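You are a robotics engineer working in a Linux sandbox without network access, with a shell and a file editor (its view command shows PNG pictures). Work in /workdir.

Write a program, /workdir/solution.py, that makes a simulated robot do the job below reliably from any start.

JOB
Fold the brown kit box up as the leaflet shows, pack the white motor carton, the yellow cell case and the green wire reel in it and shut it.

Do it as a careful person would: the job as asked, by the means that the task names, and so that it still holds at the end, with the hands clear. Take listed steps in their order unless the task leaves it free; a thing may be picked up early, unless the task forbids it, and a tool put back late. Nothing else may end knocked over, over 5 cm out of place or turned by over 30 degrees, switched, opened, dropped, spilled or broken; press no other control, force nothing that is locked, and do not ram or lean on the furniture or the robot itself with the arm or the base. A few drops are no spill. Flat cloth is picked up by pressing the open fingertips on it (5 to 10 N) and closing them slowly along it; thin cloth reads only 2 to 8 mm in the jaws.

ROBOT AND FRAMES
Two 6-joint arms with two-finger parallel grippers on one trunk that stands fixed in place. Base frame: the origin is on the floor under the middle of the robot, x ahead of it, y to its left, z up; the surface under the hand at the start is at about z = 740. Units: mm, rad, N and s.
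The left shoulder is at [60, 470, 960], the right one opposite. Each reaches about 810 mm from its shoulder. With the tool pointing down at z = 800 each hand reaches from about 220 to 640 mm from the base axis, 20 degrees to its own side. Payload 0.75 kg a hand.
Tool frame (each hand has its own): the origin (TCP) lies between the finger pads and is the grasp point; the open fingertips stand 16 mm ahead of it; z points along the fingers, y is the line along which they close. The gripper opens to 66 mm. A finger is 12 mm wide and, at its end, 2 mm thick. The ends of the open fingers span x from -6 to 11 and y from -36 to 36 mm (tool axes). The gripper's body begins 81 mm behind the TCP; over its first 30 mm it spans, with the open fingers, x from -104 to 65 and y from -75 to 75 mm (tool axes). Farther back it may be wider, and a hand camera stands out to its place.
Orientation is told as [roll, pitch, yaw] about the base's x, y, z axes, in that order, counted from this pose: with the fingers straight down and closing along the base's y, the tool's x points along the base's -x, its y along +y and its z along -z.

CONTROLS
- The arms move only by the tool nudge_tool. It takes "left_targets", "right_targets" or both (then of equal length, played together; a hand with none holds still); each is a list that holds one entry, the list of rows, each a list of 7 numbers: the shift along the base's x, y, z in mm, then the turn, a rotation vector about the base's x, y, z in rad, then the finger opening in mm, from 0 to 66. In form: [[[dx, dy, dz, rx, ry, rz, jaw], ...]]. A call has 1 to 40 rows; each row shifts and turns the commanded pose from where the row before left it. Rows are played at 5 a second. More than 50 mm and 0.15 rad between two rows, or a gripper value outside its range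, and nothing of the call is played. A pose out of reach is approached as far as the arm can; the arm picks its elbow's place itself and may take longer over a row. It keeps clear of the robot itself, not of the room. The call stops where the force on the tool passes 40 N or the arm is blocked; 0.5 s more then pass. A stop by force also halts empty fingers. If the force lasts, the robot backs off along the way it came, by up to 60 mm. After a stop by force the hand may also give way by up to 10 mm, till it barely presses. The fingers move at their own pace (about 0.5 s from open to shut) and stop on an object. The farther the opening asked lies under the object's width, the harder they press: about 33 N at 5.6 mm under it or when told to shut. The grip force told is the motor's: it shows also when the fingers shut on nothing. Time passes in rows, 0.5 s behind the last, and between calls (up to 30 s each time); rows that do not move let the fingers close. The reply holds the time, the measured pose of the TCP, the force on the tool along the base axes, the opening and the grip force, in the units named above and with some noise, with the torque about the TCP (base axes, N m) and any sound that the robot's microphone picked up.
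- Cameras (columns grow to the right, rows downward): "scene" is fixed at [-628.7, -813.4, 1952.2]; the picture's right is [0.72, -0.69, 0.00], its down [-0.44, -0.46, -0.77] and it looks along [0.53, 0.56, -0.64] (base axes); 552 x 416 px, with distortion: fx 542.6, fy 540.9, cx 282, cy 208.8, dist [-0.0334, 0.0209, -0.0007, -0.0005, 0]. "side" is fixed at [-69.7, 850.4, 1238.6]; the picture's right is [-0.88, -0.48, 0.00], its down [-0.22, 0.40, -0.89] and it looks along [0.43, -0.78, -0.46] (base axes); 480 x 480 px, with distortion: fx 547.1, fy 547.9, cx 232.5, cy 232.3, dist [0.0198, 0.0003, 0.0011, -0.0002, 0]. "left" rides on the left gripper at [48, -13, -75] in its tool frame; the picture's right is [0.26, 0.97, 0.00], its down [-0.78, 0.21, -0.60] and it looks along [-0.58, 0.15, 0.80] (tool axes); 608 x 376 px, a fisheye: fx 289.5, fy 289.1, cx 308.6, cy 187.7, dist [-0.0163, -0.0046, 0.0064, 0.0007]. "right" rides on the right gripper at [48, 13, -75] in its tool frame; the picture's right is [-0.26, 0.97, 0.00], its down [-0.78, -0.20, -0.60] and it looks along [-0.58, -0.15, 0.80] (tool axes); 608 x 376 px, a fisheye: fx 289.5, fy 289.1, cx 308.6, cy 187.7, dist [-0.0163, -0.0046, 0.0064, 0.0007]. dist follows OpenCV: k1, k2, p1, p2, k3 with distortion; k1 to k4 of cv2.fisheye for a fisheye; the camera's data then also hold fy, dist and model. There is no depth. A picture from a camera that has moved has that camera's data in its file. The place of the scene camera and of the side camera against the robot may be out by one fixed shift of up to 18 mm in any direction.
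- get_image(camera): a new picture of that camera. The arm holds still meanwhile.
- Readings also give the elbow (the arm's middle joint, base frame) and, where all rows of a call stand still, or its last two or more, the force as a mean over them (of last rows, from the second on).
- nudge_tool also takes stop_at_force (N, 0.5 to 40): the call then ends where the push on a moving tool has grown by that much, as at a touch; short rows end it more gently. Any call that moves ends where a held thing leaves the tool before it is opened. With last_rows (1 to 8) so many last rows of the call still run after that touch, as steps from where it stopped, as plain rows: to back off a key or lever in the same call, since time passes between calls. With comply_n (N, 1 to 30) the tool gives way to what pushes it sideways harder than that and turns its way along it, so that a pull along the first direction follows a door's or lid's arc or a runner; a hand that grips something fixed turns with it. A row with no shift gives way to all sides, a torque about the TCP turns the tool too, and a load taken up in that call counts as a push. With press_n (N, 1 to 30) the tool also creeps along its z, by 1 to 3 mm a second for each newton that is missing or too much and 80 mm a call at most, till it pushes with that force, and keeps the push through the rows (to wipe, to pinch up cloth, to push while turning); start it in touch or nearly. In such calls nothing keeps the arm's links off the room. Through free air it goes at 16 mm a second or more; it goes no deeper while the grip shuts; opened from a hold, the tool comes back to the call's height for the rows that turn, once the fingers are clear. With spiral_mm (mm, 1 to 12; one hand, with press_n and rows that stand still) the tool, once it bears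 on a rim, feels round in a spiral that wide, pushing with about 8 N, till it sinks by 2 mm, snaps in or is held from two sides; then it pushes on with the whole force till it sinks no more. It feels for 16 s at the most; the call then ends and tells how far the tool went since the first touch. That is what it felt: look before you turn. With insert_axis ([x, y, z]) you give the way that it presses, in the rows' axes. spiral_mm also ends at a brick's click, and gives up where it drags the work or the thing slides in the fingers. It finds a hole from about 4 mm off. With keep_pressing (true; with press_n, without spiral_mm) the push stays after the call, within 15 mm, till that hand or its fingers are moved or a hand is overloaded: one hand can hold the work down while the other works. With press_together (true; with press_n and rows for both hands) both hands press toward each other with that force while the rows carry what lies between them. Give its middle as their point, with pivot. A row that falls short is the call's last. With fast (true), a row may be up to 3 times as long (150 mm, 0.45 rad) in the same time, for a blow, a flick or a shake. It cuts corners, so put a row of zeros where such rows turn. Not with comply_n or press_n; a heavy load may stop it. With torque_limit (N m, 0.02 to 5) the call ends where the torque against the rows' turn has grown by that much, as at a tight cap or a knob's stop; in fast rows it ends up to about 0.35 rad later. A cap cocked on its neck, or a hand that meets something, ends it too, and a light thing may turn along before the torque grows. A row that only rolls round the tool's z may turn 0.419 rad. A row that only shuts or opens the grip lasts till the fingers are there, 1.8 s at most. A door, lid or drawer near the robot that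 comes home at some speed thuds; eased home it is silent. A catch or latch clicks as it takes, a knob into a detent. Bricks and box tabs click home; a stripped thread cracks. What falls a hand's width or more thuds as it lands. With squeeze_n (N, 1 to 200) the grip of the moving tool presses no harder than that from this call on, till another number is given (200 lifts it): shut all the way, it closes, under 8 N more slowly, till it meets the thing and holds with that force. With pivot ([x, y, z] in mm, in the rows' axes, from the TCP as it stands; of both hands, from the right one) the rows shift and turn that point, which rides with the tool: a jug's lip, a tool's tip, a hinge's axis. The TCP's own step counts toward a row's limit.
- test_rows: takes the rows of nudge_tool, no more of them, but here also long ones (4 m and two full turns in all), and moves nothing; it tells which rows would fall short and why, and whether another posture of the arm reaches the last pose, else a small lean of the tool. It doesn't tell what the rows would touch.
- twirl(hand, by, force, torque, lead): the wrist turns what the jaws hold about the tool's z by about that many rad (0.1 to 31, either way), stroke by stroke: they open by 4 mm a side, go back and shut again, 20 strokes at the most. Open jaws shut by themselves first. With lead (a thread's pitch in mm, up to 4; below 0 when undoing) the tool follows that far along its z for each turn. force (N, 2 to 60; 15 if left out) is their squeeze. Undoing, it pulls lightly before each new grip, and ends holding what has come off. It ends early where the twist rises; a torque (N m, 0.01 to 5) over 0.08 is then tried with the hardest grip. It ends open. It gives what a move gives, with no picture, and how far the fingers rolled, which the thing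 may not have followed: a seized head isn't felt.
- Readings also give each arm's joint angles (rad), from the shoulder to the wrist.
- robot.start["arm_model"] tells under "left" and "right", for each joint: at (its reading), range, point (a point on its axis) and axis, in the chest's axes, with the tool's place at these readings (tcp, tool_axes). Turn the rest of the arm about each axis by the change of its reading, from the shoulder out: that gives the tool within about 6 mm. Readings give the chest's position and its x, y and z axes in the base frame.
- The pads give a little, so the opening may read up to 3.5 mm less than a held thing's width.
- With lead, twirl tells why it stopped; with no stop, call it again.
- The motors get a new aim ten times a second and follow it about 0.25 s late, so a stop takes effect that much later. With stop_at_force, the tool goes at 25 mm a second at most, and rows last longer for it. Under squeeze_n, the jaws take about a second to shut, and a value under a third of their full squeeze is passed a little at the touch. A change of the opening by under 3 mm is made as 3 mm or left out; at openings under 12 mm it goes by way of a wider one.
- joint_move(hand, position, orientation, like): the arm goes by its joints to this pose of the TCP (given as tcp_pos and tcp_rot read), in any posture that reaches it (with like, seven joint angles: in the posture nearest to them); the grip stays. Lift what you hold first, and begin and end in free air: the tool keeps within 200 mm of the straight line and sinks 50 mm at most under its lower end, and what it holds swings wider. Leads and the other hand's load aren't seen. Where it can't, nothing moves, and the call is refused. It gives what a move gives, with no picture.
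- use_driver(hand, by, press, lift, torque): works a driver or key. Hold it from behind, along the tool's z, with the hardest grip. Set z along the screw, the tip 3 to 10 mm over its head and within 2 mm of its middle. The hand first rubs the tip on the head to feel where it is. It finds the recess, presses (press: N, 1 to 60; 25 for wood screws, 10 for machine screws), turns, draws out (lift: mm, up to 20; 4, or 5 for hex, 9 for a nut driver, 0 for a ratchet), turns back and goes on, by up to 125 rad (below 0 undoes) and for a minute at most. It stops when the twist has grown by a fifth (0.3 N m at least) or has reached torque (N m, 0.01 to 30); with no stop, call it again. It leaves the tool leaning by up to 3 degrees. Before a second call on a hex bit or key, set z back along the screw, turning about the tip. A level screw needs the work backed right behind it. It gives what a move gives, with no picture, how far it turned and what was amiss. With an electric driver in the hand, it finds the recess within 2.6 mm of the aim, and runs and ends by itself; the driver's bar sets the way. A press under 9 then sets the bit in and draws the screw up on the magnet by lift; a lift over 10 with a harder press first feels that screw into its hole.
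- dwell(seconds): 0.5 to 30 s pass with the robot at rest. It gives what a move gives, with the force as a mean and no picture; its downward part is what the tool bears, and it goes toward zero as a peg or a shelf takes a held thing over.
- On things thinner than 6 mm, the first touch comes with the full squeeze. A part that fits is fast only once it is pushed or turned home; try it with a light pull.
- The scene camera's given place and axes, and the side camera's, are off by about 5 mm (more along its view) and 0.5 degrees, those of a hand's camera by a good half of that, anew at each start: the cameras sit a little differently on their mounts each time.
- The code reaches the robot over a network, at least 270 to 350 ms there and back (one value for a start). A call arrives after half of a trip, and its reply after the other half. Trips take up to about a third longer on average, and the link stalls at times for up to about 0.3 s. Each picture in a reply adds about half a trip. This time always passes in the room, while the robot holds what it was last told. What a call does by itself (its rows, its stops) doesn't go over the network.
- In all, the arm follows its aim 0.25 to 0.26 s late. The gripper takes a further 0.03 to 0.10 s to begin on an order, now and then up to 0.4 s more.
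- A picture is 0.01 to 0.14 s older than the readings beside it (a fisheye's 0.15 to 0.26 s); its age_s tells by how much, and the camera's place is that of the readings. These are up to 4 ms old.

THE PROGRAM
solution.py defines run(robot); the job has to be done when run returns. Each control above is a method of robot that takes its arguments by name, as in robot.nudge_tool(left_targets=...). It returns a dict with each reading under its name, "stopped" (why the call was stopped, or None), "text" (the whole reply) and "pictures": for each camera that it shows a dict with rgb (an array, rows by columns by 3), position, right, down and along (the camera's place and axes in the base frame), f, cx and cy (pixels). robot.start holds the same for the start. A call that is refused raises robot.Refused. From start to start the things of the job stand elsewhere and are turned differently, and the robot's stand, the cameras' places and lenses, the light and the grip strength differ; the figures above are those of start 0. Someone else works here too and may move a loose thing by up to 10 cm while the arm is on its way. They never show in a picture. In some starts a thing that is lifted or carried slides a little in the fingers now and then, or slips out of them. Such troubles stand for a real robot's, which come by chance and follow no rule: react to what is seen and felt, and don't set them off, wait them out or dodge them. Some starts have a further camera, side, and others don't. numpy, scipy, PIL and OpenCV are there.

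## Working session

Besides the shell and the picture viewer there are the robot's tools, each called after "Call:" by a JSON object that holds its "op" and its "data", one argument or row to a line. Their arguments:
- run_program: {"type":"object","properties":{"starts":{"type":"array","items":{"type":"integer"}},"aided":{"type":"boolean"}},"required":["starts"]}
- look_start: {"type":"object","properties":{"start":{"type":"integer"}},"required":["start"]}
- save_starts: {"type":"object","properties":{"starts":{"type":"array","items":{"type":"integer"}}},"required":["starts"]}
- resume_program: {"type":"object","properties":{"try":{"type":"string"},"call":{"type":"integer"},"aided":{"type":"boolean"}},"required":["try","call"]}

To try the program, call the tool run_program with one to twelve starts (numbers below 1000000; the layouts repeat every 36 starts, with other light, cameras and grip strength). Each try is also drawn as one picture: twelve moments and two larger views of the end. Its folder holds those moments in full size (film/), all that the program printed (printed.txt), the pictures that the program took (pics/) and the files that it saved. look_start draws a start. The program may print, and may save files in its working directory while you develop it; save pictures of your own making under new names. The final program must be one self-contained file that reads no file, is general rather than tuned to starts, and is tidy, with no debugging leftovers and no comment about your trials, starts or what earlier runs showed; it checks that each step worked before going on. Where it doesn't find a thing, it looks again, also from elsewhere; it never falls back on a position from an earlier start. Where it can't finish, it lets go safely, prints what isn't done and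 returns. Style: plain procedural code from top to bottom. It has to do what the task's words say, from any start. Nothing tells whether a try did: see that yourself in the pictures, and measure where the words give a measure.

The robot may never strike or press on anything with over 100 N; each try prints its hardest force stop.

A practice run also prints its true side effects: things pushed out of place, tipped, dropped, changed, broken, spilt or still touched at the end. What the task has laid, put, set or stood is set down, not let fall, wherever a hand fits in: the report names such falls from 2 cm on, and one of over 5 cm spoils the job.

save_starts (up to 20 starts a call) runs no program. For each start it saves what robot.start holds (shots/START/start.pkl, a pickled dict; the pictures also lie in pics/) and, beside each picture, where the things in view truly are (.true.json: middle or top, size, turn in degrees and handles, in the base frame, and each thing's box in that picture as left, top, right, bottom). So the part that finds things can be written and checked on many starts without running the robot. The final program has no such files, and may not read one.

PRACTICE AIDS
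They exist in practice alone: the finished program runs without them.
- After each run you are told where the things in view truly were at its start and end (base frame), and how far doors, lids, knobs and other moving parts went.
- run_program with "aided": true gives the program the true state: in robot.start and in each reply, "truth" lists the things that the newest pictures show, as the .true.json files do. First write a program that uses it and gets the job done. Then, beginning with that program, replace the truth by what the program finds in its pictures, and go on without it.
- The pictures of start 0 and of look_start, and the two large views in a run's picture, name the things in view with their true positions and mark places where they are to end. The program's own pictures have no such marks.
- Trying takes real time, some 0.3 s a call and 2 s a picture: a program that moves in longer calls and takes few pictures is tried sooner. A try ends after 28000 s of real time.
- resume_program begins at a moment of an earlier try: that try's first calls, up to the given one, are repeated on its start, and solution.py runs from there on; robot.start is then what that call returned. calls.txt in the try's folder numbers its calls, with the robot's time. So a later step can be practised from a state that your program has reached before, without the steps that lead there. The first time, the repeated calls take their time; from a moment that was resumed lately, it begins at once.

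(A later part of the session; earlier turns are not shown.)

```bash
cd /workdir; wc -l dev/*.py; cat solution.py
```

```text
   55 dev/base.py
   58 dev/boxm.py
   30 dev/cam.py
   21 dev/coll.py
  111 dev/ctl.py
   22 dev/e1.py
   57 dev/flatfit.py
   11 dev/layouts.py
    4 dev/lg.py
   40 dev/mock.py
  194 dev/prim.py
  112 dev/prim_old.py
   44 dev/rob.py
   14 dev/sheet.py
  773 total
import sys; sys.path.insert(0,'/workdir/dev')
from prim import *
def run(robot):
    resume(robot,'045',311) if robot.start['t']>0 else init(robot,CAL[14])
    try: main()
    except RuntimeError as e: log('stop',e); print(e)
    finally: save()
def main():
    shut_lid(a0=34.3,b0=6.3)
```

```bash
cd /workdir; cat dev/ctl.py; cat dev/base.py
```

```text
from boxm import *
G={}; T0=time.time()
BAND=np.array([3,23,9,1.5,5,3.5])/1000; SAG=np.array([0,3.1,1.0,10,6,5])/1000
STIFF=np.array([130,200,600,36,100,25.])
FIRM=.8
TIP=np.array([3.,0,16])
CAL={14:{'left':[-8.4,12.1,-21.6,1.4,40.9,-37.4],'right':[-5.6,14.6,-22.1,-20.5,41.1,63.6]}}
def log(*a):
    with open('log.txt','a') as f: print(*a,file=f)
def f1(v,n=1): return '['+' '.join(f'{a:.{n}f}' for a in v)+']'
def init(robot,cal=None):
    r=robot.start; G.update(robot=robot,r=r,rec=[],n=0,box={})
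    for h in SGN:
        p,R=pose(r,h); q=qof(r,h); cmd=(p+[0,0,8.4],R@Rot.from_rotvec([-.017*SGN[h],-.015,0]).as_matrix())
        G[h]=dict(cmd=cmd,q=q,e=q-ik(h,*cmd,like=q),mid=np.zeros(6),jaw=float(np.clip(r[h+'_finger_gap'],0,66)),off=np.array(cal[h])/1000 if cal else np.zeros(6),way=np.zeros(6),push=np.zeros(6))
    if 'truth' in r: G['box']=box_from_truth({t['name']:t for t in r['truth']})
def save(): log('wall',round(time.time()-T0)); pickle.dump(G['rec'],open('rec.pkl','wb'))
def qread(h): return ik(h,*pose(G['r'],h),like=qof(G['r'],h))
def tip(h,q=None):
    p,R=fk(h,(qread(h) if q is None else q)+G[h]['off']); return p+R@TIP,R
def aim(h): return tip(h,G[h]['q'])
def inbox(p): b=G['box']; return Rz(b['yaw']).T@(p-[b['x'],b['y'],740])
def W(p): b=G['box']; return Rz(b['yaw'])@np.asarray(p,float)+[b['x'],b['y'],740]
def WR(R): return Rz(G['box']['yaw'])@R
def follow(paths,tag='',free=False,**kw):
    """paths: {hand:[(tip,R,jaw[,push]),...]} true poses; push: force (N) to exert, optionally at a point of the tool"""
    n=max(len(v) for v in paths.values()); rows={}
    for h,v in paths.items():
        A=G[h]; rows[h]=[]
        for row in (v+[v[-1]]*n)[:n]:
            p,R,j=row[:3]; push=np.asarray(row[3],float) if len(row)>3 else np.zeros(3)
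            q=ik(h,p-R@TIP,R,like=A['q']+A['off'])
            if q is None: raise RuntimeError(f'{tag}: {h} cannot reach {p}')
            if ((q-A['off']<QLO+.01)|(q-A['off']>QHI-.03)).any(): raise RuntimeError(f'{tag}: {h} joint limit {q} at {p}')
            q=q-A['off']; at=R@(row[4] if len(row)>4 else TIP)/1000; J=jac(h,q+A['off']); wrench=lambda f:J.T@np.r_[f,np.cross(at,f)]
            dq=q-A['q']+.25*wrench(push-A.get('f',0))/STIFF; A['f']=push
            w=np.clip(np.abs(dq)/.0015,0,1); A['way']=(1-w)*A['way']+w*np.sign(dq); A['q']=q
            if push[2]<-9: push=push+[0,0,FIRM*min(0,A['way'][1])*STIFF[1]*BAND[1]/np.hypot(*(p-shoulder(h))[:2])*1000]
            tau=wrench(push)
            qc=q-(A['mid']+SAG*grav(h,q)-BAND*A['way'])+tau/STIFF; pc,Rc=fk(h,qc); p0,Ra=A['cmd']
            d=pc-p0; d*=min(1,49/(np.linalg.norm(d)+1e-9)); w=Rot.from_matrix(Rc@Ra.T).as_rotvec(); w*=min(1,.148/(np.linalg.norm(w)+1e-9))
            rows[h].append([*map(float,d),*map(float,w),float(j)]); A['cmd']=(p0+d,Rot.from_rotvec(w).as_matrix()@Ra); A['jaw']=j; A['last']=row
    before={h:qread(h) for h in paths}
    for k in range(0,n,40):
        r=G['r']=G['robot'].nudge_tool(**{h+'_targets':[v[k:k+40]] for h,v in rows.items()},**kw); G['n']+=1
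        if 'out of reach' in r['text']: r['stopped']='short'
        if r['stopped']: break
    out=[]
    for h in paths:
        A=G[h]; q=qread(h); p,R=tip(h); a,Ra=aim(h); B=Rz(G['box'].get('yaw',0)).T; A['err']=q-A['q']
        if free and not r['stopped'] and A.pop('lost',0): A['cmd']=(A['cmd'][0]+p-a,R@Ra.T@A['cmd'][1])
        elif free and not r['stopped']: A['mid']=A['mid']+.8*np.clip(A['err'],-.008,.008)*(np.abs(A['way'])>.9)*(np.abs(q-before[h])>.001)
        out.append(f"{h[0]} {f1(inbox(p))} d{f1(B@(p-a))} r{f1(np.degrees(B@Rot.from_matrix(R@Ra.T).as_rotvec()))} F{f1(B@r[h+'_force'],0)} g{r[h+'_finger_gap']}")
    if r['stopped']:
        for h in SGN: A=G[h]; q=qread(h); A['cmd']=fk(h,q-A['mid']-SAG*grav(h,q)); A['q']=q; A['lost']=True
    extra=[l for l in r['text'].split('\n') if l and not l.startswith(('t:','left_','right_','chest','left joints','right joints','stop'))]
    log(G['n'],tag,' | '.join(out),(r['stopped'] or '')[:70],extra or '')
    G['rec'].append(dict(kind='move',tag=tag,r={k:v for k,v in r.items() if k not in('pictures','truth')},st={h:dict(G[h]) for h in SGN},n=G['n']))
    if r['stopped'] and 'left the tool' in r['stopped']:
        done=k+int(r['stopped'].split('row ')[1].split()[0])
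        return follow({**{h:[G[h]['last']] for h in SGN if 'last' in G[h]},**{h:v[done:] or v[-1:] for h,v in paths.items()}},tag+'+',**kw)
    if r['stopped']: raise RuntimeError(r['stopped'][:60])
    return r
def line(a,b,jaw,step=30,rstep=0.1,n=None,push=(0,0,0)):
    d=np.asarray(b[0],float)-a[0]; w=Rot.from_matrix(b[1]@a[1].T).as_rotvec()
    n=n or max(1,int(np.ceil(max(np.linalg.norm(d)/step,np.linalg.norm(w)/rstep))))
    return [(a[0]+d*i/n,Rot.from_rotvec(w*i/n).as_matrix()@a[1],jaw,push) for i in range(1,n+1)]
def go(h,p=None,R=None,jaw=None,tag='',step=30,hold=1,push=(0,0,0),free=False,**kw):
    a=aim(h); p=a[0] if p is None else np.array(p,float); R=a[1] if R is None else R
    jaw=G[h]['jaw'] if jaw is None else jaw; v=line(a,(p,R),jaw,step,push=push)
    return follow({h:v+v[-1:]*hold},tag,free,**kw)
def snap(c,tag=''):
    q=G['robot'].get_image(camera=c); G['n']+=1; p=q['pictures'][c]
    T={t['name']:t for t in q.get('truth',[])}
    G['rec'].append(dict(kind='pic',tag=tag,cam=c,pic=dict(p),truth=T,r={k:v for k,v in G['r'].items() if k not in('pictures','truth')},n=G['n'],st={h:dict(G[h]) for h in SGN}))
    if T:
        b=T.get('brown kit box',{}); G['seen']=box_from_truth(T,G.get('seen') or G['box'])
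        log(G['n'],'PIC',c,tag,b.get('centre'),b.get('yaw'),b.get('tilt'),' '.join(f"{k}={T['brown kit box '+v]['now']}" for k,v in TN.items() if abs(T.get('brown kit box '+v,{}).get('now',0))>0.9))
    return p,T
def sync():
    if type(G['robot']).__name__!='Mock': G['box']=dict(G['seen'])
def raw(moves,tag='',**kw):
    """moves: {hand:[(shift in box frame,jaw[,rotvec in box frame]),...]} plain rows, no compensation"""
    B=Rz(G['box']['yaw']); rows={}
    for h,v in moves.items():
        A=G[h]; rows[h]=[]
        for m in v:
            d=B@np.asarray(m[0],float); w=B@np.asarray(m[2] if len(m)>2 else (0,0,0),float); rows[h].append([*map(float,d),*map(float,w),float(m[1])]); A['jaw']=m[1]
            T=Rot.from_rotvec(w).as_matrix(); A['cmd']=(A['cmd'][0]+d,T@A['cmd'][1]); p,R=fk(h,A['q']); A['q']=ik(h,p+d,T@R,like=A['q'])
    r=G['r']=G['robot'].nudge_tool(**{h+'_targets':[v] for h,v in rows.items()},**kw); G['n']+=1; out=[]
    for h in moves:
        A=G[h]; p,R=tip(h); a,Ra=aim(h)
        if r['stopped']: A['cmd']=pose(r,h); A['q']=qread(h)
        out.append(f"{h[0]} {f1(inbox(p))} d{f1(B.T@(p-a))} r{f1(np.degrees(B.T@Rot.from_matrix(R@Ra.T).as_rotvec()))} F{f1(B.T@r[h+'_force'],0)} g{r[h+'_finger_gap']}/{r[h+'_gripper_force']}")
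    extra=[l for l in r['text'].split('\n') if not l.startswith(('t:','left_','right_','chest','left joints','right joints','stop'))]
    log(G['n'],tag,' | '.join(out),r['stopped'] or '',extra or '')
    G['rec'].append(dict(kind='move',tag=tag,r={k:v for k,v in r.items() if k not in('pictures','truth')},st={h:dict(G[h]) for h in SGN},n=G['n']))
    return r

def resume(robot,run,n):
    import glob
    rec=pickle.load(open(glob.glob(f'/workdir/runs/{run}*/rec.pkl')[0],'rb')); x=[x for x in rec if x['n']==n][-1]
    G.update(robot=robot,r=x['r'],rec=[],n=n,**{h:dict(x['st'][h]) for h in SGN}); G['box']={}
    for y in rec:
        if y['n']<=n and y['kind']=='pic' and y['truth']: G['box']=box_from_truth(y['truth'],G['box'])
    G['seen']=dict(G['box']); G['rec']=[y for y in rec if y['n']<=n and y['kind']=='pic'][-1:]
def wait(s): G['robot'].dwell(seconds=s); G['n']+=1
def gap(h): return float(np.clip(G['r'][h+'_finger_gap'],0,66))
def look(tag='',c='scene',**expect):
    snap(c,tag); sync()
    if type(G['robot']).__name__=='Mock': G['box'].update({k:D(v) for k,v in expect.items()})
import numpy as np, cv2, time, os, sys, pickle
from scipy.spatial.transform import Rotation as Rot
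np.set_printoptions(precision=2,suppress=True,linewidth=160)
R0=np.diag([-1.,1.,-1.])
def rpy2R(r): return Rot.from_euler('xyz',r).as_matrix()@R0
def R2rpy(R): return Rot.from_matrix(R@R0).as_euler('xyz')
def unit(v): v=np.asarray(v,float); return v/np.linalg.norm(v)
def frame(z,y=None,x=None):
    z=unit(z)
    if y is not None:
        y=np.asarray(y,float); y=unit(y-z*(y@z)); x=np.cross(y,z)
    else:
        x=np.asarray(x,float); x=unit(x-z*(x@z)); y=np.cross(z,x)
    return np.column_stack([x,y,z])
def pose(r,h): return np.array(r[h+'_tcp_pos'],float),rpy2R(r[h+'_tcp_rot'])
def rows_to(p0,Ra,p1,Rb,jaw,step=30,rstep=0.12,n=None):
    d=np.asarray(p1,float)-p0; w=Rot.from_matrix(Rb@Ra.T).as_rotvec()
    n=n or max(1,int(np.ceil(max(np.linalg.norm(d)/step,np.linalg.norm(w)/rstep))))
    return [[*map(float,d/n),*map(float,w/n),float(jaw)] for _ in range(n)]
SGN={'left':-1,'right':1}
QLO=np.array([-3.05433,-1.81514,0.03491,-3.05433,-1.8326,-3.05433]); QHI=np.array([3.05433,1.22173,3.10669,3.05433,2.19911,3.05433])
def Rx(a): c,s=np.cos(a),np.sin(a); return np.array([[1,0,0],[0,c,-s],[0,s,c]])
def Ry(a): c,s=np.cos(a),np.sin(a); return np.array([[c,0,s],[0,1,0],[-s,0,c]])
def Rz(a): c,s=np.cos(a),np.sin(a); return np.array([[c,-s,0],[s,c,0],[0,0,1]])
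def shoulder(h): return np.array([60.,-470.*SGN[h],960.])
def fk(h,q,full=False):
    s=SGN[h]; A=Rz(s*q[0]); B=A@Ry(q[1]); C=B@Ry(q[2]); D=C@Rz(s*q[3]); E=D@Ry(q[4]); F=E@Rz(s*q[5])
    S=shoulder(h); e=S+B@[60,0,300]; w=e+C@[0,0,300]; p=w+F@[0,0,199.7]
    if full: return p,F,[S,S,e,w,w,w],[s*A[:,2],A[:,1],A[:,1],s*C[:,2],D[:,1],s*F[:,2]]
    return p,F
def ik(h,p,R,like=None):
    s=SGN[h]; w=np.asarray(p,float)-199.7*R[:,2]-shoulder(h)
    q1=np.arctan2(w[1],w[0]); rho=np.hypot(w[0],w[1]); d=np.linalg.norm(w); a=np.hypot(60,300)
    c=(d*d+a*a-300**2)/(2*d*a); c2=(d*d-a*a-300**2)/(2*a*300)
    if abs(c)>1 or abs(c2)>1: return None
    off=np.arctan2(60,300); q2=np.arctan2(rho,w[2])-np.arccos(c)-off; q3=np.arccos(c2)+off
    M=(Rz(q1)@Ry(q2+q3)).T@R
    q5=np.arccos(np.clip(M[2,2],-1,1)); q4=np.arctan2(M[1,2],M[0,2]); q6=np.arctan2(M[2,1],-M[2,0])
    q=np.array([s*q1,q2,q3,s*q4,q5,s*q6])
    if like is not None:
        wr=lambda x:(x+np.pi)%(2*np.pi)-np.pi
        alt=np.array([q[0],q2,q3,wr(q[3]+np.pi),-q5,wr(q[5]+np.pi)])
        if np.abs(alt-like).sum()<np.abs(q-like).sum(): q=alt
    return q
def qof(r,h): return np.delete(np.array(r[h+'_joint angles'],float),2)
def lean(az,tilt,roll=0):
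    """fingers pointing down, tilted toward heading az; roll 0: closing line level, hand camera underneath"""
    return Rz(az)@Ry(np.pi-tilt)@Rz(roll)
D=np.radians
def jac(h,q):
    p,R,P,A=fk(h,q,True)
    return np.array([np.r_[np.cross(a,(p-o)/1000),a] for o,a in zip(P,A)]).T
def grav(h,q):
    p,R,P,A=fk(h,q,True); c=[(P[1]+P[2])/2,(P[2]+P[3])/2,P[3]+R[:,2]*110-R[:,0]*12]; m=[.8,.9,1.1]; first=[1,2,5]
    return np.array([sum(np.cross(c[k]-P[j],[0,0,-9.81*m[k]])@A[j]/1000 for k in range(3) if j<=first[k]) for j in range(6)])
```

```bash
cd /workdir; cat dev/prim.py
```

```text
from ctl import *
# name: hand, hinge point, outward azimuth, length, hand heading in the flap's frame
FLAPS={'side+':('left',(86.5,-55),0,49,90),'side-':('left',(-86.5,-55),180,49,-90),
       'wing+':('right',(82,255),0,39,-90),'wing-':('right',(-82,255),180,39,90),
       'flap':('right',(0,313.5),90,40,90),'inner':('left',(0,-147.4),-90,45.1,-90),'top':('left',(0,-140.5),-90,52,-90)}
def fake(g):
    if type(G['robot']).__name__=='Mock': G['robot'].fake=g
def eased(h,p,R):
    """the pose, leant away from the shoulder as far as the reach needs"""
    d=(p-shoulder(h))*[1,1,0]; ax=np.cross(unit(d),[0,0,1])
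    for t in range(0,45,1):
        Q=Rot.from_rotvec(ax*D(t)).as_matrix()@R; q=ik(h,p-Q@TIP,Q)
        if q is not None and q[1]<1.13 and q[2]>.45: break
    return p,Q
def swing(h,a,b,jaw):
    """free move whose turn follows the joints, so that the wrist never wraps round"""
    qa=ik(h,a[0]-a[1]@TIP,a[1],like=G[h]['q']); qb=ik(h,b[0]-b[1]@TIP,b[1])
    if qb is None: raise RuntimeError(f'{h} cannot reach {b[0]}')
    turn=sum(Rot.from_matrix(fk(h,qa+(qb-qa)*k/8)[1]@fk(h,qa+(qb-qa)*(k+1)/8)[1].T).magnitude() for k in range(8))
    n=int(max(np.linalg.norm(b[0]-a[0])/35,turn/.11))+1
    return [(*eased(h,a[0]+(b[0]-a[0])*k/n,fk(h,qa+(qb-qa)*k/n)[1]),jaw) for k in range(1,n+1)]
def travel(h,p,R,jaw,z=840,tag='go'):
    if G[h].get('lost'): a,Q=aim(h); follow({h:[(*eased(h,a+[0,0,dz],Q),G[h]['jaw']) for dz in(20,45,55,48,40,35,35)]},'refind',True)
    a=aim(h); z=max(z,p[2]); v=[]
    if a[0][2]<z-5: b=eased(h,np.r_[a[0][:2],z],a[1]); v+=line(a,b,G[h]['jaw'],step=35); a=b
    b=eased(h,np.r_[p[:2],z],R); v+=swing(h,a,b,jaw)+line(b,(p,R),jaw,step=35)
    follow({h:v+v[-1:]},tag,True)
def drag(x,y,yaw):
    b=G['box']; P={'left':((0,-110),lean(D(100),D(10),D(90))),'right':((0,200),lean(D(-100),D(10),D(-90)))}
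    at=lambda h,z,f=0:(W([*P[h][0],z]),WR(P[h][1]),0,(0,0,-f))
    for h in P: travel(h,*at(h,25)[:3])
    follow({h:[at(h,z) for z in(14,7)]+[at(h,3,f) for f in(3,7,7)] for h in P},'press'); v={h:[] for h in P}; a=np.array([b['x'],b['y'],b['yaw']]); d=np.array([x,y,yaw])-a; d[2]=(d[2]+np.pi)%(2*np.pi)-np.pi
    for k in np.r_[np.linspace(0,1,11)[1:],1]:
        b['x'],b['y'],b['yaw']=a+k*d
        for h in P: v[h].append(at(h,3,7))
    follow(v,'drag'); follow({h:[at(h,z) for z in(3,12,40,70)] for h in P},'up')
def park(h): travel(h,np.array([330,-SGN[h]*380,900.]),lean(SGN[h]*D(45),0),66)
def cs(a): return np.array([np.cos(D(a)),np.sin(D(a))])
def start_flap(name,bias=0,peek=False):
    h,hinge,out,L,az=FLAPS[name]; B=Rz(D(out)); H=np.array([*hinge,1.5]); base=lean(D(az),D(8 if name=='side-' else 5)); d={'inner':3,'top':6}.get(name,8)
    def row(x,z,g,phi,jaw,push=0):
        """inner fingertip at x,z; fingers g apart"""
        T=B@Ry(-D(phi+bias)); R=T@base
        return (W(H+B@[x,0,z]+T@[g/2,0,0]),WR(R),jaw,(0,0,-push),TIP-R.T@T@[g/2,0,0])
    def inner():
        p=B.T@(inbox(tip(h)[0])-H); c=B.T@WR(np.eye(3)).T@tip(h)[1][:,1]; return (p-np.sign(c[0])*c*gap(h)/2)[[0,2]]
    def slipped():
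        follow({h:[(aim(h)[0]+[0,0,z],aim(h)[1],G[h]['jaw']) for z in(6,20,45)]},'slip'); look(name+' slipped'); return False
    g=L+d+2; x0=-d-5; travel(h,*row(x0+6,14,g,-5,min(66,g+6))[:3]); fake(g-2)
    follow({h:[row(x0+6,z,g,-5,min(66,g+6)) for z in(9,6,4)]+[row(x0+x,3.2,g,-5,j,2) for x,j in((6,g+6),(4,g+3),(2,g),(0,g),(0,g))]},'butt',squeeze_n=200)
    t=-np.degrees(3/g)-.3
    follow({h:[row(x0,1.5,g,t,j,p) for j,p in((g,5),(g,10),(g,14),(L-8,14),(L-8,14))]+[row(x0,1.5,g,p,L-8,14) for p in(-2,-.5,2,5)]},'pinch',squeeze_n=7)
    g=gap(h); x=inner()[0]-1
    if g<L-5: return slipped()
    follow({h:[row(x,1.5,g,p,L-10,14) for p in(8,12,16,20,24)]},'lift',squeeze_n=11)
    if peek: snap('scene',f'{name} lifted')
    g=gap(h); x,z=inner()
    if g<L-7: return slipped()
    root=x+max(g+1.5-L,0)/cs(24)[0]; w=L*cs(10)[0]; g0=min(66,w+d+8); x1=root+w+6-g0; fake(w+2)
    v=[row(x,1.5,g,p,g+3,10) for p in(18,13,9)]+[row(x,3,g,9,g+3)]+[row(x-(g0-g)/2,5,g0,9,g0)]*2
    v+=[row(x1,z,g0,-1.5,g0) for z in(6,5,3)]+[row(x1,1.5,g0,-1.5,g0,p) for p in(5,10,14)]
    follow({h:v},'regrip',squeeze_n=200)
    follow({h:[row(x1,1.5,g0,-1.5,w-12,14)]*3},'squeeze',squeeze_n=12); g=gap(h); x=inner()[0]
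    follow({h:[row(x,1.5,g,p,w-12,14) for p in np.linspace(-1.5,48,11)[1:]]},'lever')
    if peek: snap('scene',f'{name} levered')
    g=gap(h); x,z=inner()
    if g<w-9: return slipped()
    follow({h:[row(x,1.5,g,p,g+3,10) for p in(42,36,30,24)]+[row(x,3,g,20,g+8)]+[row(x-4,z,g+10,p,min(66,g+14)) for z,p in((6,16),(6,12),(20,6),(45,0),(70,0))]},'off',squeeze_n=200)
    aside(h); look(name+' rest',**{name:30}); return True
def pusher(name,R,at):
    """rows for the outer pad as it folds a flap over its crease: angle of the flap, clearance outward, share of the force"""
    _,hinge,out,L,_=FLAPS[name]; B=Rz(D(out)); H=np.array([*hinge,1.5]); H[int(name!='flap')]=at; corner=5*np.hypot(*R[:2,2])
    def row(a,clear=0,share=1,rise=0,depth=8.):
        c,s=cs(a); r=L-depth; g=np.interp(a,[40,95],[64,18])
        x,z=(L*c+1.5*s,L*s-1.5*c-depth+corner) if a<90 else (r*c+1.5*s,r*s-1.5*c+corner)
        f=share*((1.25*a+22)/(L if a<90 else r)+(L>45)*np.interp(a,[125,145],[0,8])); fx,fz=(-f*s,f*c) if a>90 else (-max(f,2.5*share),0)
        return (W(H+B@[x+clear-g/2,0,z+rise]),WR(R),g,WR(B)@[fx,0,fz],TIP+R.T@B@[g/2,0,0])
    return row
def push_over(name,top=160,hold=2,peek=False):
    if name=='flap':
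        h,o='right','left'; pin(o,(0,150),lean(D(90),D(38)),14); f=pusher('flap',lean(D(180),D(3)),0)
    else:
        at=0 if name[0]=='s' else 238; sx=1 if name[-1]=='+' else -1; far=W([sx,at,0])[0]>W([0,at,0])[0]
        h,o=('left','right') if far==(W([0,at,0])[1]>0) else ('right','left')
        pin(o,(-sx*52,at+20*SGN[o]),lean(D(-90*SGN[o]),D(38)),14); f=pusher(name,lean(D(-90*SGN[h]),D(34)),at+20*SGN[h])
    fake(0); each=lambda keys,tag:follow({h:[f(*k) for k in keys]},tag,squeeze_n=200)
    travel(h,*f(26,10,0,25)[:3])
    each([(26,c,s,z,10) for c,s,z in((10,0,12),(10,0,3),(9,0,0),(5,0,0),(2,.3,0),(0,.7,0))]+[(a,0,1,0,np.interp(a,[26,90],[10,8])) for a in np.linspace(26,100,15)[1:]],'raise')
    if peek: snap('scene','raised')
    each([(a,) for a in np.r_[np.linspace(100,top,11)[1:],top]],'over')
    if peek: snap('scene','over')
    wait(hold); each([(a,0,(a-95)/65) for a in np.linspace(top,95,9)[1:]]+[(95,c,0,z) for c,z in((6,0),(10,2),(11,12),(11,30),(11,55))],'release')
    lift(o,70); aside(h,o); look(name+' pushed',**{name:89})
def pin(h,at,R,force=10):
    fake(0); travel(h,W([*at,25]),WR(R),0); follow({h:[(W([*at,z]),WR(R),0,(0,0,-f)) for z,f in((14,0),(7,0),(3,0),(3,4),(3,8),(3,force),(3,force))]},'pin',squeeze_n=200)
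def lift(h,dz=60,jaw=None):
    p,R=aim(h); follow({h:[(p+[0,0,z],R,G[h]['jaw'] if jaw is None else jaw) for z in(0,6,dz/3+4,dz*2/3+2,dz)]},'up')
def aside(*hands):
    follow({h:line(aim(h),(aim(h)[0]+[0,-SGN[h]*80,25],aim(h)[1]),G[h]['jaw'],n=3) for h in hands},'up')
def fold_ear(name,top=155,hold=2,r=42,z=30):
    sx=1 if name[-1]=='+' else -1; sy=-1 if name[0]=='f' else 1; h='left' if sy<0 else 'right'; H=np.array([86.5*sx,88*sy,0]); fake(3)
    if sy>0: r-=3
    def row(a,jaw,z=z,out=0,push=0):
        T=Rz(D(a)*sx*sy); return (*eased(h,W(H+T@[sx*out,sy*r,z]),WR(T@lean(D(90*sy*sx),0))),jaw,(0,0,-push))
    a0=-25; travel(h,*row(a0,56,70)[:3]); follow({h:[row(a0,56,zz) for zz in(55,42,z,z)]+[row(a0,j) for j in(30,0,0,0)]},'take',squeeze_n=200)
    follow({h:[row(a,0) for a in np.r_[np.linspace(a0,top,24)[1:],top]]},'turn'); wait(hold)
    follow({h:[row(a,0) for a in np.linspace(top,88,9)[1:]]+[row(88,24)]*2+[row(88,24,zz) for zz in(45,65,90)]},'back'); look(name+' rest',**{name:85})
def spline(keys,n):
    k=np.array(keys,float); t=np.linspace(0,len(k)-1,(len(k)-1)*n+1)[1:]
    return np.array([np.interp(t,np.arange(len(k)),c) for c in k.T]).T
def roll_front(peek=True,scoop=True,X=-45):
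    h='left'; base=lean(D(180),D(3)); fake(0)
    def at(u,z,phi,g,fu=0,fz=0,jaw=None,X=X):
        """inner fingertip u inside the front crease, z above the table; hand leaning out by phi; fingers g apart"""
        T=Rx(D(phi)); R=T@base
        return (W([X,-91.5+u,z]+T@[0,-g/2,0]),WR(R),g if jaw is None else jaw,WR(np.eye(3))@[0,fu,fz],TIP+R.T@T@[0,g/2,0])
    def pk(t):
        if peek: snap('scene',t)
    if scoop:
        travel(h,*at(-120,12,35,0)[:3])
        follow({h:[at(*k) for k in((-118,6,35,0),(-114,3,35,0),(-109,2.5,35,0),(-104,2.5,35,0,1))]+[at(*k) for k in spline([(-104,2.5,35,0,1,0),(-98,6,35,0,3,0),(-90,22,35,0,3,0),(-79,40,35,0,2,0),(-60,55,35,0,2,0),(-38,63,35,0,1,0)],3)]},'scoop',squeeze_n=200); pk('scoop')
    follow({h:[at(*k) for k in spline([(-38,63,35,0,1,0),(-30,67,30,25,1,0),(-22,70,25,50,1,0),(-22,70,25,50,1,0),(0,72,20,50,1,0),(16,68,20,50,1,-1),(27,60,20,50,1,-2),(30,52,20,48,0,-3),(30,44,18,40,0,-4),(28,36,15,34,0,-4)],3)]},'sweep')
    follow({h:[at(*k) for k in spline([(28,36,15,34,0,-4),(25,29,10,28,0,-3),(21,24,5,22,0,-2)],3)]},'fork'); pk('fork')
    follow({h:[at(u,z,p,g,0,-3,j) for u,z,p,g,j in((18,21,2,19,0),(15,19,0,16,0),(12,18,0,13,0),(8.4,18,0,10,0),(8.4,18,0,10,0))]},'clamp'); pk('clamp')
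    follow({h:[at(8.4,z,0,10,0,-f,0) for z,f in((16,6),(15,9),(14,12),(13,14),(13,14))]},'seat'); pk('seat')
    R=lean(D(225),D(37),D(-90)); dn=R[:,1]*np.sign(-R[2,1])*2
    P=lambda z,f=0:(W(np.array([66,-91.5+6,z])-dn),WR(R),0,(0,0,-f)); L=lambda z,f=0,j=0:at(8.4,z,0,10,0,-f,j)
    lift('right',75); travel('right',*P(75)[:3],z=815)
    follow({'left':[L(20,0,14),L(21,0,14),L(21,0,14),L(21),L(21),L(21),L(21),L(21)]},'light',squeeze_n=8); pk('light')
    follow({'right':[P(68),P(62),P(58),P(56,4),P(55,8),P(54,12),P(54,12)]},'press'); pk('12')
    follow({'right':[P(53,16),P(52,18),P(52,18)],'left':[L(20,4),L(18,6),L(17,6)]},'press'); pk('18')
    follow({'right':[P(51,21),P(51,23),P(51,23)],'left':[L(16,6),L(15,6),L(14,6)]},'press'); pk('23')
    follow({'left':[L(14,6)]*4},'firm',squeeze_n=200); pk('firm')
    lift('right',50); follow({h:[at(18.5,z,0,30) for z in(15,15,15,35,60,90)]},'off'); look('rolled')
def on_lid(a,b,r,n=0):
    """point r along the lid and n outside it, with the back wall at a and the lid at b"""
    c,s=cs(a+b); return np.r_[0,np.array([91.5,1.5])+49.1*cs(a)+r*np.array([c,s])+n*np.array([s,-c])]
def tipped(p,t): return Rx(D(t))@(np.asarray(p,float)-[0,-93,0])+[0,-93,0]
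def hold_front(x=50,z=22,jaw=0,t=0): return (W(tipped([x,-88,z],t)),WR(Rx(D(t))@lean(D(180),D(4))),jaw)
def clamp_front():
    fake(9); travel('left',*hold_front(z=75,jaw=40))
    follow({'left':[hold_front(z=z,jaw=j) for z,j in((58,40),(40,40),(28,40),(22,40),(22,20),(22,0),(22,0),(22,0))]},'clamp',squeeze_n=200)
def raise_lid(peek=True):
    h='right'; fake(0)
    def row(t,a,b,n=0):
        tilt=np.interp(t+a+b,[30,80],[45,35]); s=max(t+a+b,114-tilt)
        return (W(tipped(on_lid(a,b,173,1.5),t)+np.r_[-10,-18*cs(s)+(n+2)*cs(s-90)]),WR(lean(D(-105),D(tilt),D(90))),0)
    both=lambda keys,tag:follow({h:[row(*k) for k in keys],'left':[hold_front(t=k[0]) for k in keys]},tag)
    follow({'left':[hold_front(t=t) for t in np.linspace(0,22,8)]},'tilt')
    travel(h,*row(22,-6,-3,35)[:3],z=900)
    if peek: snap('scene','tilted')
    both(spline([(22,-6,-3,35),(22,-6,-3,0),(22,6,4,0),(18,22,10,0),(10,42,12,0),(3,66,12,0),(0,90,14,0),(0,90,24,0)],4),'raise')
    if peek: snap('scene','up')
    follow({h:[row(0,*k) for k in spline([(90,24,0),(70,10,0),(48,2,0),(46,2,30)],4)]},'back'); lift(h,60); park(h)
def turn_tray(x,y,yaw):
    b=G['box']; a=np.array([b['x'],b['y'],b['yaw']]); d=np.array([x,y,yaw])-a; d[2]=(d[2]+np.pi)%(2*np.pi)-np.pi; v=[]; fake(9)
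    for k in np.r_[np.linspace(0,1,19)[1:],1]: b['x'],b['y'],b['yaw']=a+k*d; v.append(hold_front())
    follow({'left':v},'turn'); follow({'left':[hold_front(z=z,jaw=34) for z in(22,22,22,40,60,85)]},'let go')
ITEMS={'carton':('white motor carton',78,36,30,(32,-24)),'case':('yellow cell case',74,42,22,(-31,-24)),'reel':('green wire reel',54,54,28,(0,42))}
def ok(h,p,R):
    q=ik(h,p-R@TIP,R); return q is not None and q[1]<1.15 and q[2]>.42 and abs(q[5])<2.9 and abs(q[4])>.3 and abs(q[3])<1.6
def pack(name,T):
    full,L,w,H,slot=ITEMS[name]; t=T[full]; c=np.r_[t['centre'][:2],747]; h='left' if c[1]>0 else 'right'; to=W([*slot,10]); best=None
    for tilt in(0,8,16,24,32):
        for az in(np.radians(np.arange(-180,180,15)) if name=='reel' else D(t['yaw'])+np.array([0,np.pi])):
            for bz in G['box']['yaw']+D(np.array([-90])):
                for roll in(0,np.pi):
                    Ra,Rb=lean(az,D(tilt),roll),lean(bz,D(tilt),roll)
                    if all(ok(h,p+[0,0,dz],R) for p,R in((c,Ra),(to,Rb)) for dz in(0,70)):
                        cost=tilt+10*abs(ik(h,c,Ra)[5]-ik(h,to,Rb)[5])+40*(roll==0)
                        if best is None or cost<best[0]: best=(cost,Ra,Rb,tilt,np.degrees(az),roll)
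    log('grasp',name,best[0],best[3:]); Ra,Rb=best[1:3]; fake(w); j=min(66,w+22)
    travel(h,c+[0,0,60],Ra,j); follow({h:[(c+[0,0,z],Ra,j) for z in(40,22,8,0,0)]+[(c,Ra,0)]*6},'grip',squeeze_n=20)
    travel(h,to+[0,0,65],Rb,0,z=812); follow({h:[(to+[0,0,z],Rb,0) for z in(45,25,10,3,0)]+[(to,Rb,0,(0,0,-3))]*2},'set')
    follow({h:[(to+[0,0,z],Rb,min(66,w+9)) for z in(0,0,0,12,35,60,90)]},'open',squeeze_n=200); park(h)
    T=snap('scene',name)[1]; sync()
    if full in T: log(name,f1(inbox(np.array(T[full]['centre']))),T[full]['yaw'],T[full]['tilt'])
def shut_lid(peek=True,a0=52,b0=6):
    S={'left':1,'right':-1}; fake(0)
    def row(h,a,b,x,f=0,dy=0,r=115,d=31):
        s=S[h]; return (W(on_lid(a,b,r,-d)+[s*(x+2),dy,0]),WR(lean(D(90+90*s),D(38),D(-90*s))),0,WR(np.eye(3))@[-s*f,0,0])
    both=lambda keys,tag:follow({h:[row(h,*k) for k in keys] for h in S},tag,squeeze_n=200)
    for h in S: travel(h,*row(h,a0,b0,135,0,0,115,24)[:3],z=930)
    both(spline([(a0,b0,135,0,0,115,22),(a0,b0,108,0,0,115,22),(a0,b0,94,2,0,115,27),(a0,b0,79,4,0,115,31),(a0,b0,79,4,0,115,31)],3),'squeeze')
    if peek: snap('scene','squeezed')
    both([(a,b,79,4,dy) for a,b,dy in spline([(a0,b0,0),(a0+12,14,0),(58,24,0),(72,31,0),(90,33,-4)],4)],'carry')
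    if peek: snap('scene','33')
    both([(a,b,79,4,dy) for a,b,dy in spline([(90,33,-4),(90,48,-10),(90,66,-12),(90,66,-12)],4)],'carry')
    if peek: snap('scene','66')
    both([(90,66,x,0,-12) for x in(84,92,105,120)],'release'); look('tucked'); lift('right',80); park('right'); lift('left',80); look('tucked')
    R=lean(D(200),D(25),D(90)); press=lambda b,n=0,f=0:(W(on_lid(90,b,140,1.5+n)+[30,0,0]),WR(R),0,(0,0,-f))
    travel('left',*press(60,20)[:3],z=900)
    follow({'left':[press(b) for b in(62,66,70,74,78,81,84,87)]+[press(90,0,f) for f in(2,5,8,8)]},'shut'); snap('scene','shut')
    lift('left',70); look('free'); wait(5); look('5s'); park('left'); wait(20); look('25s')
```

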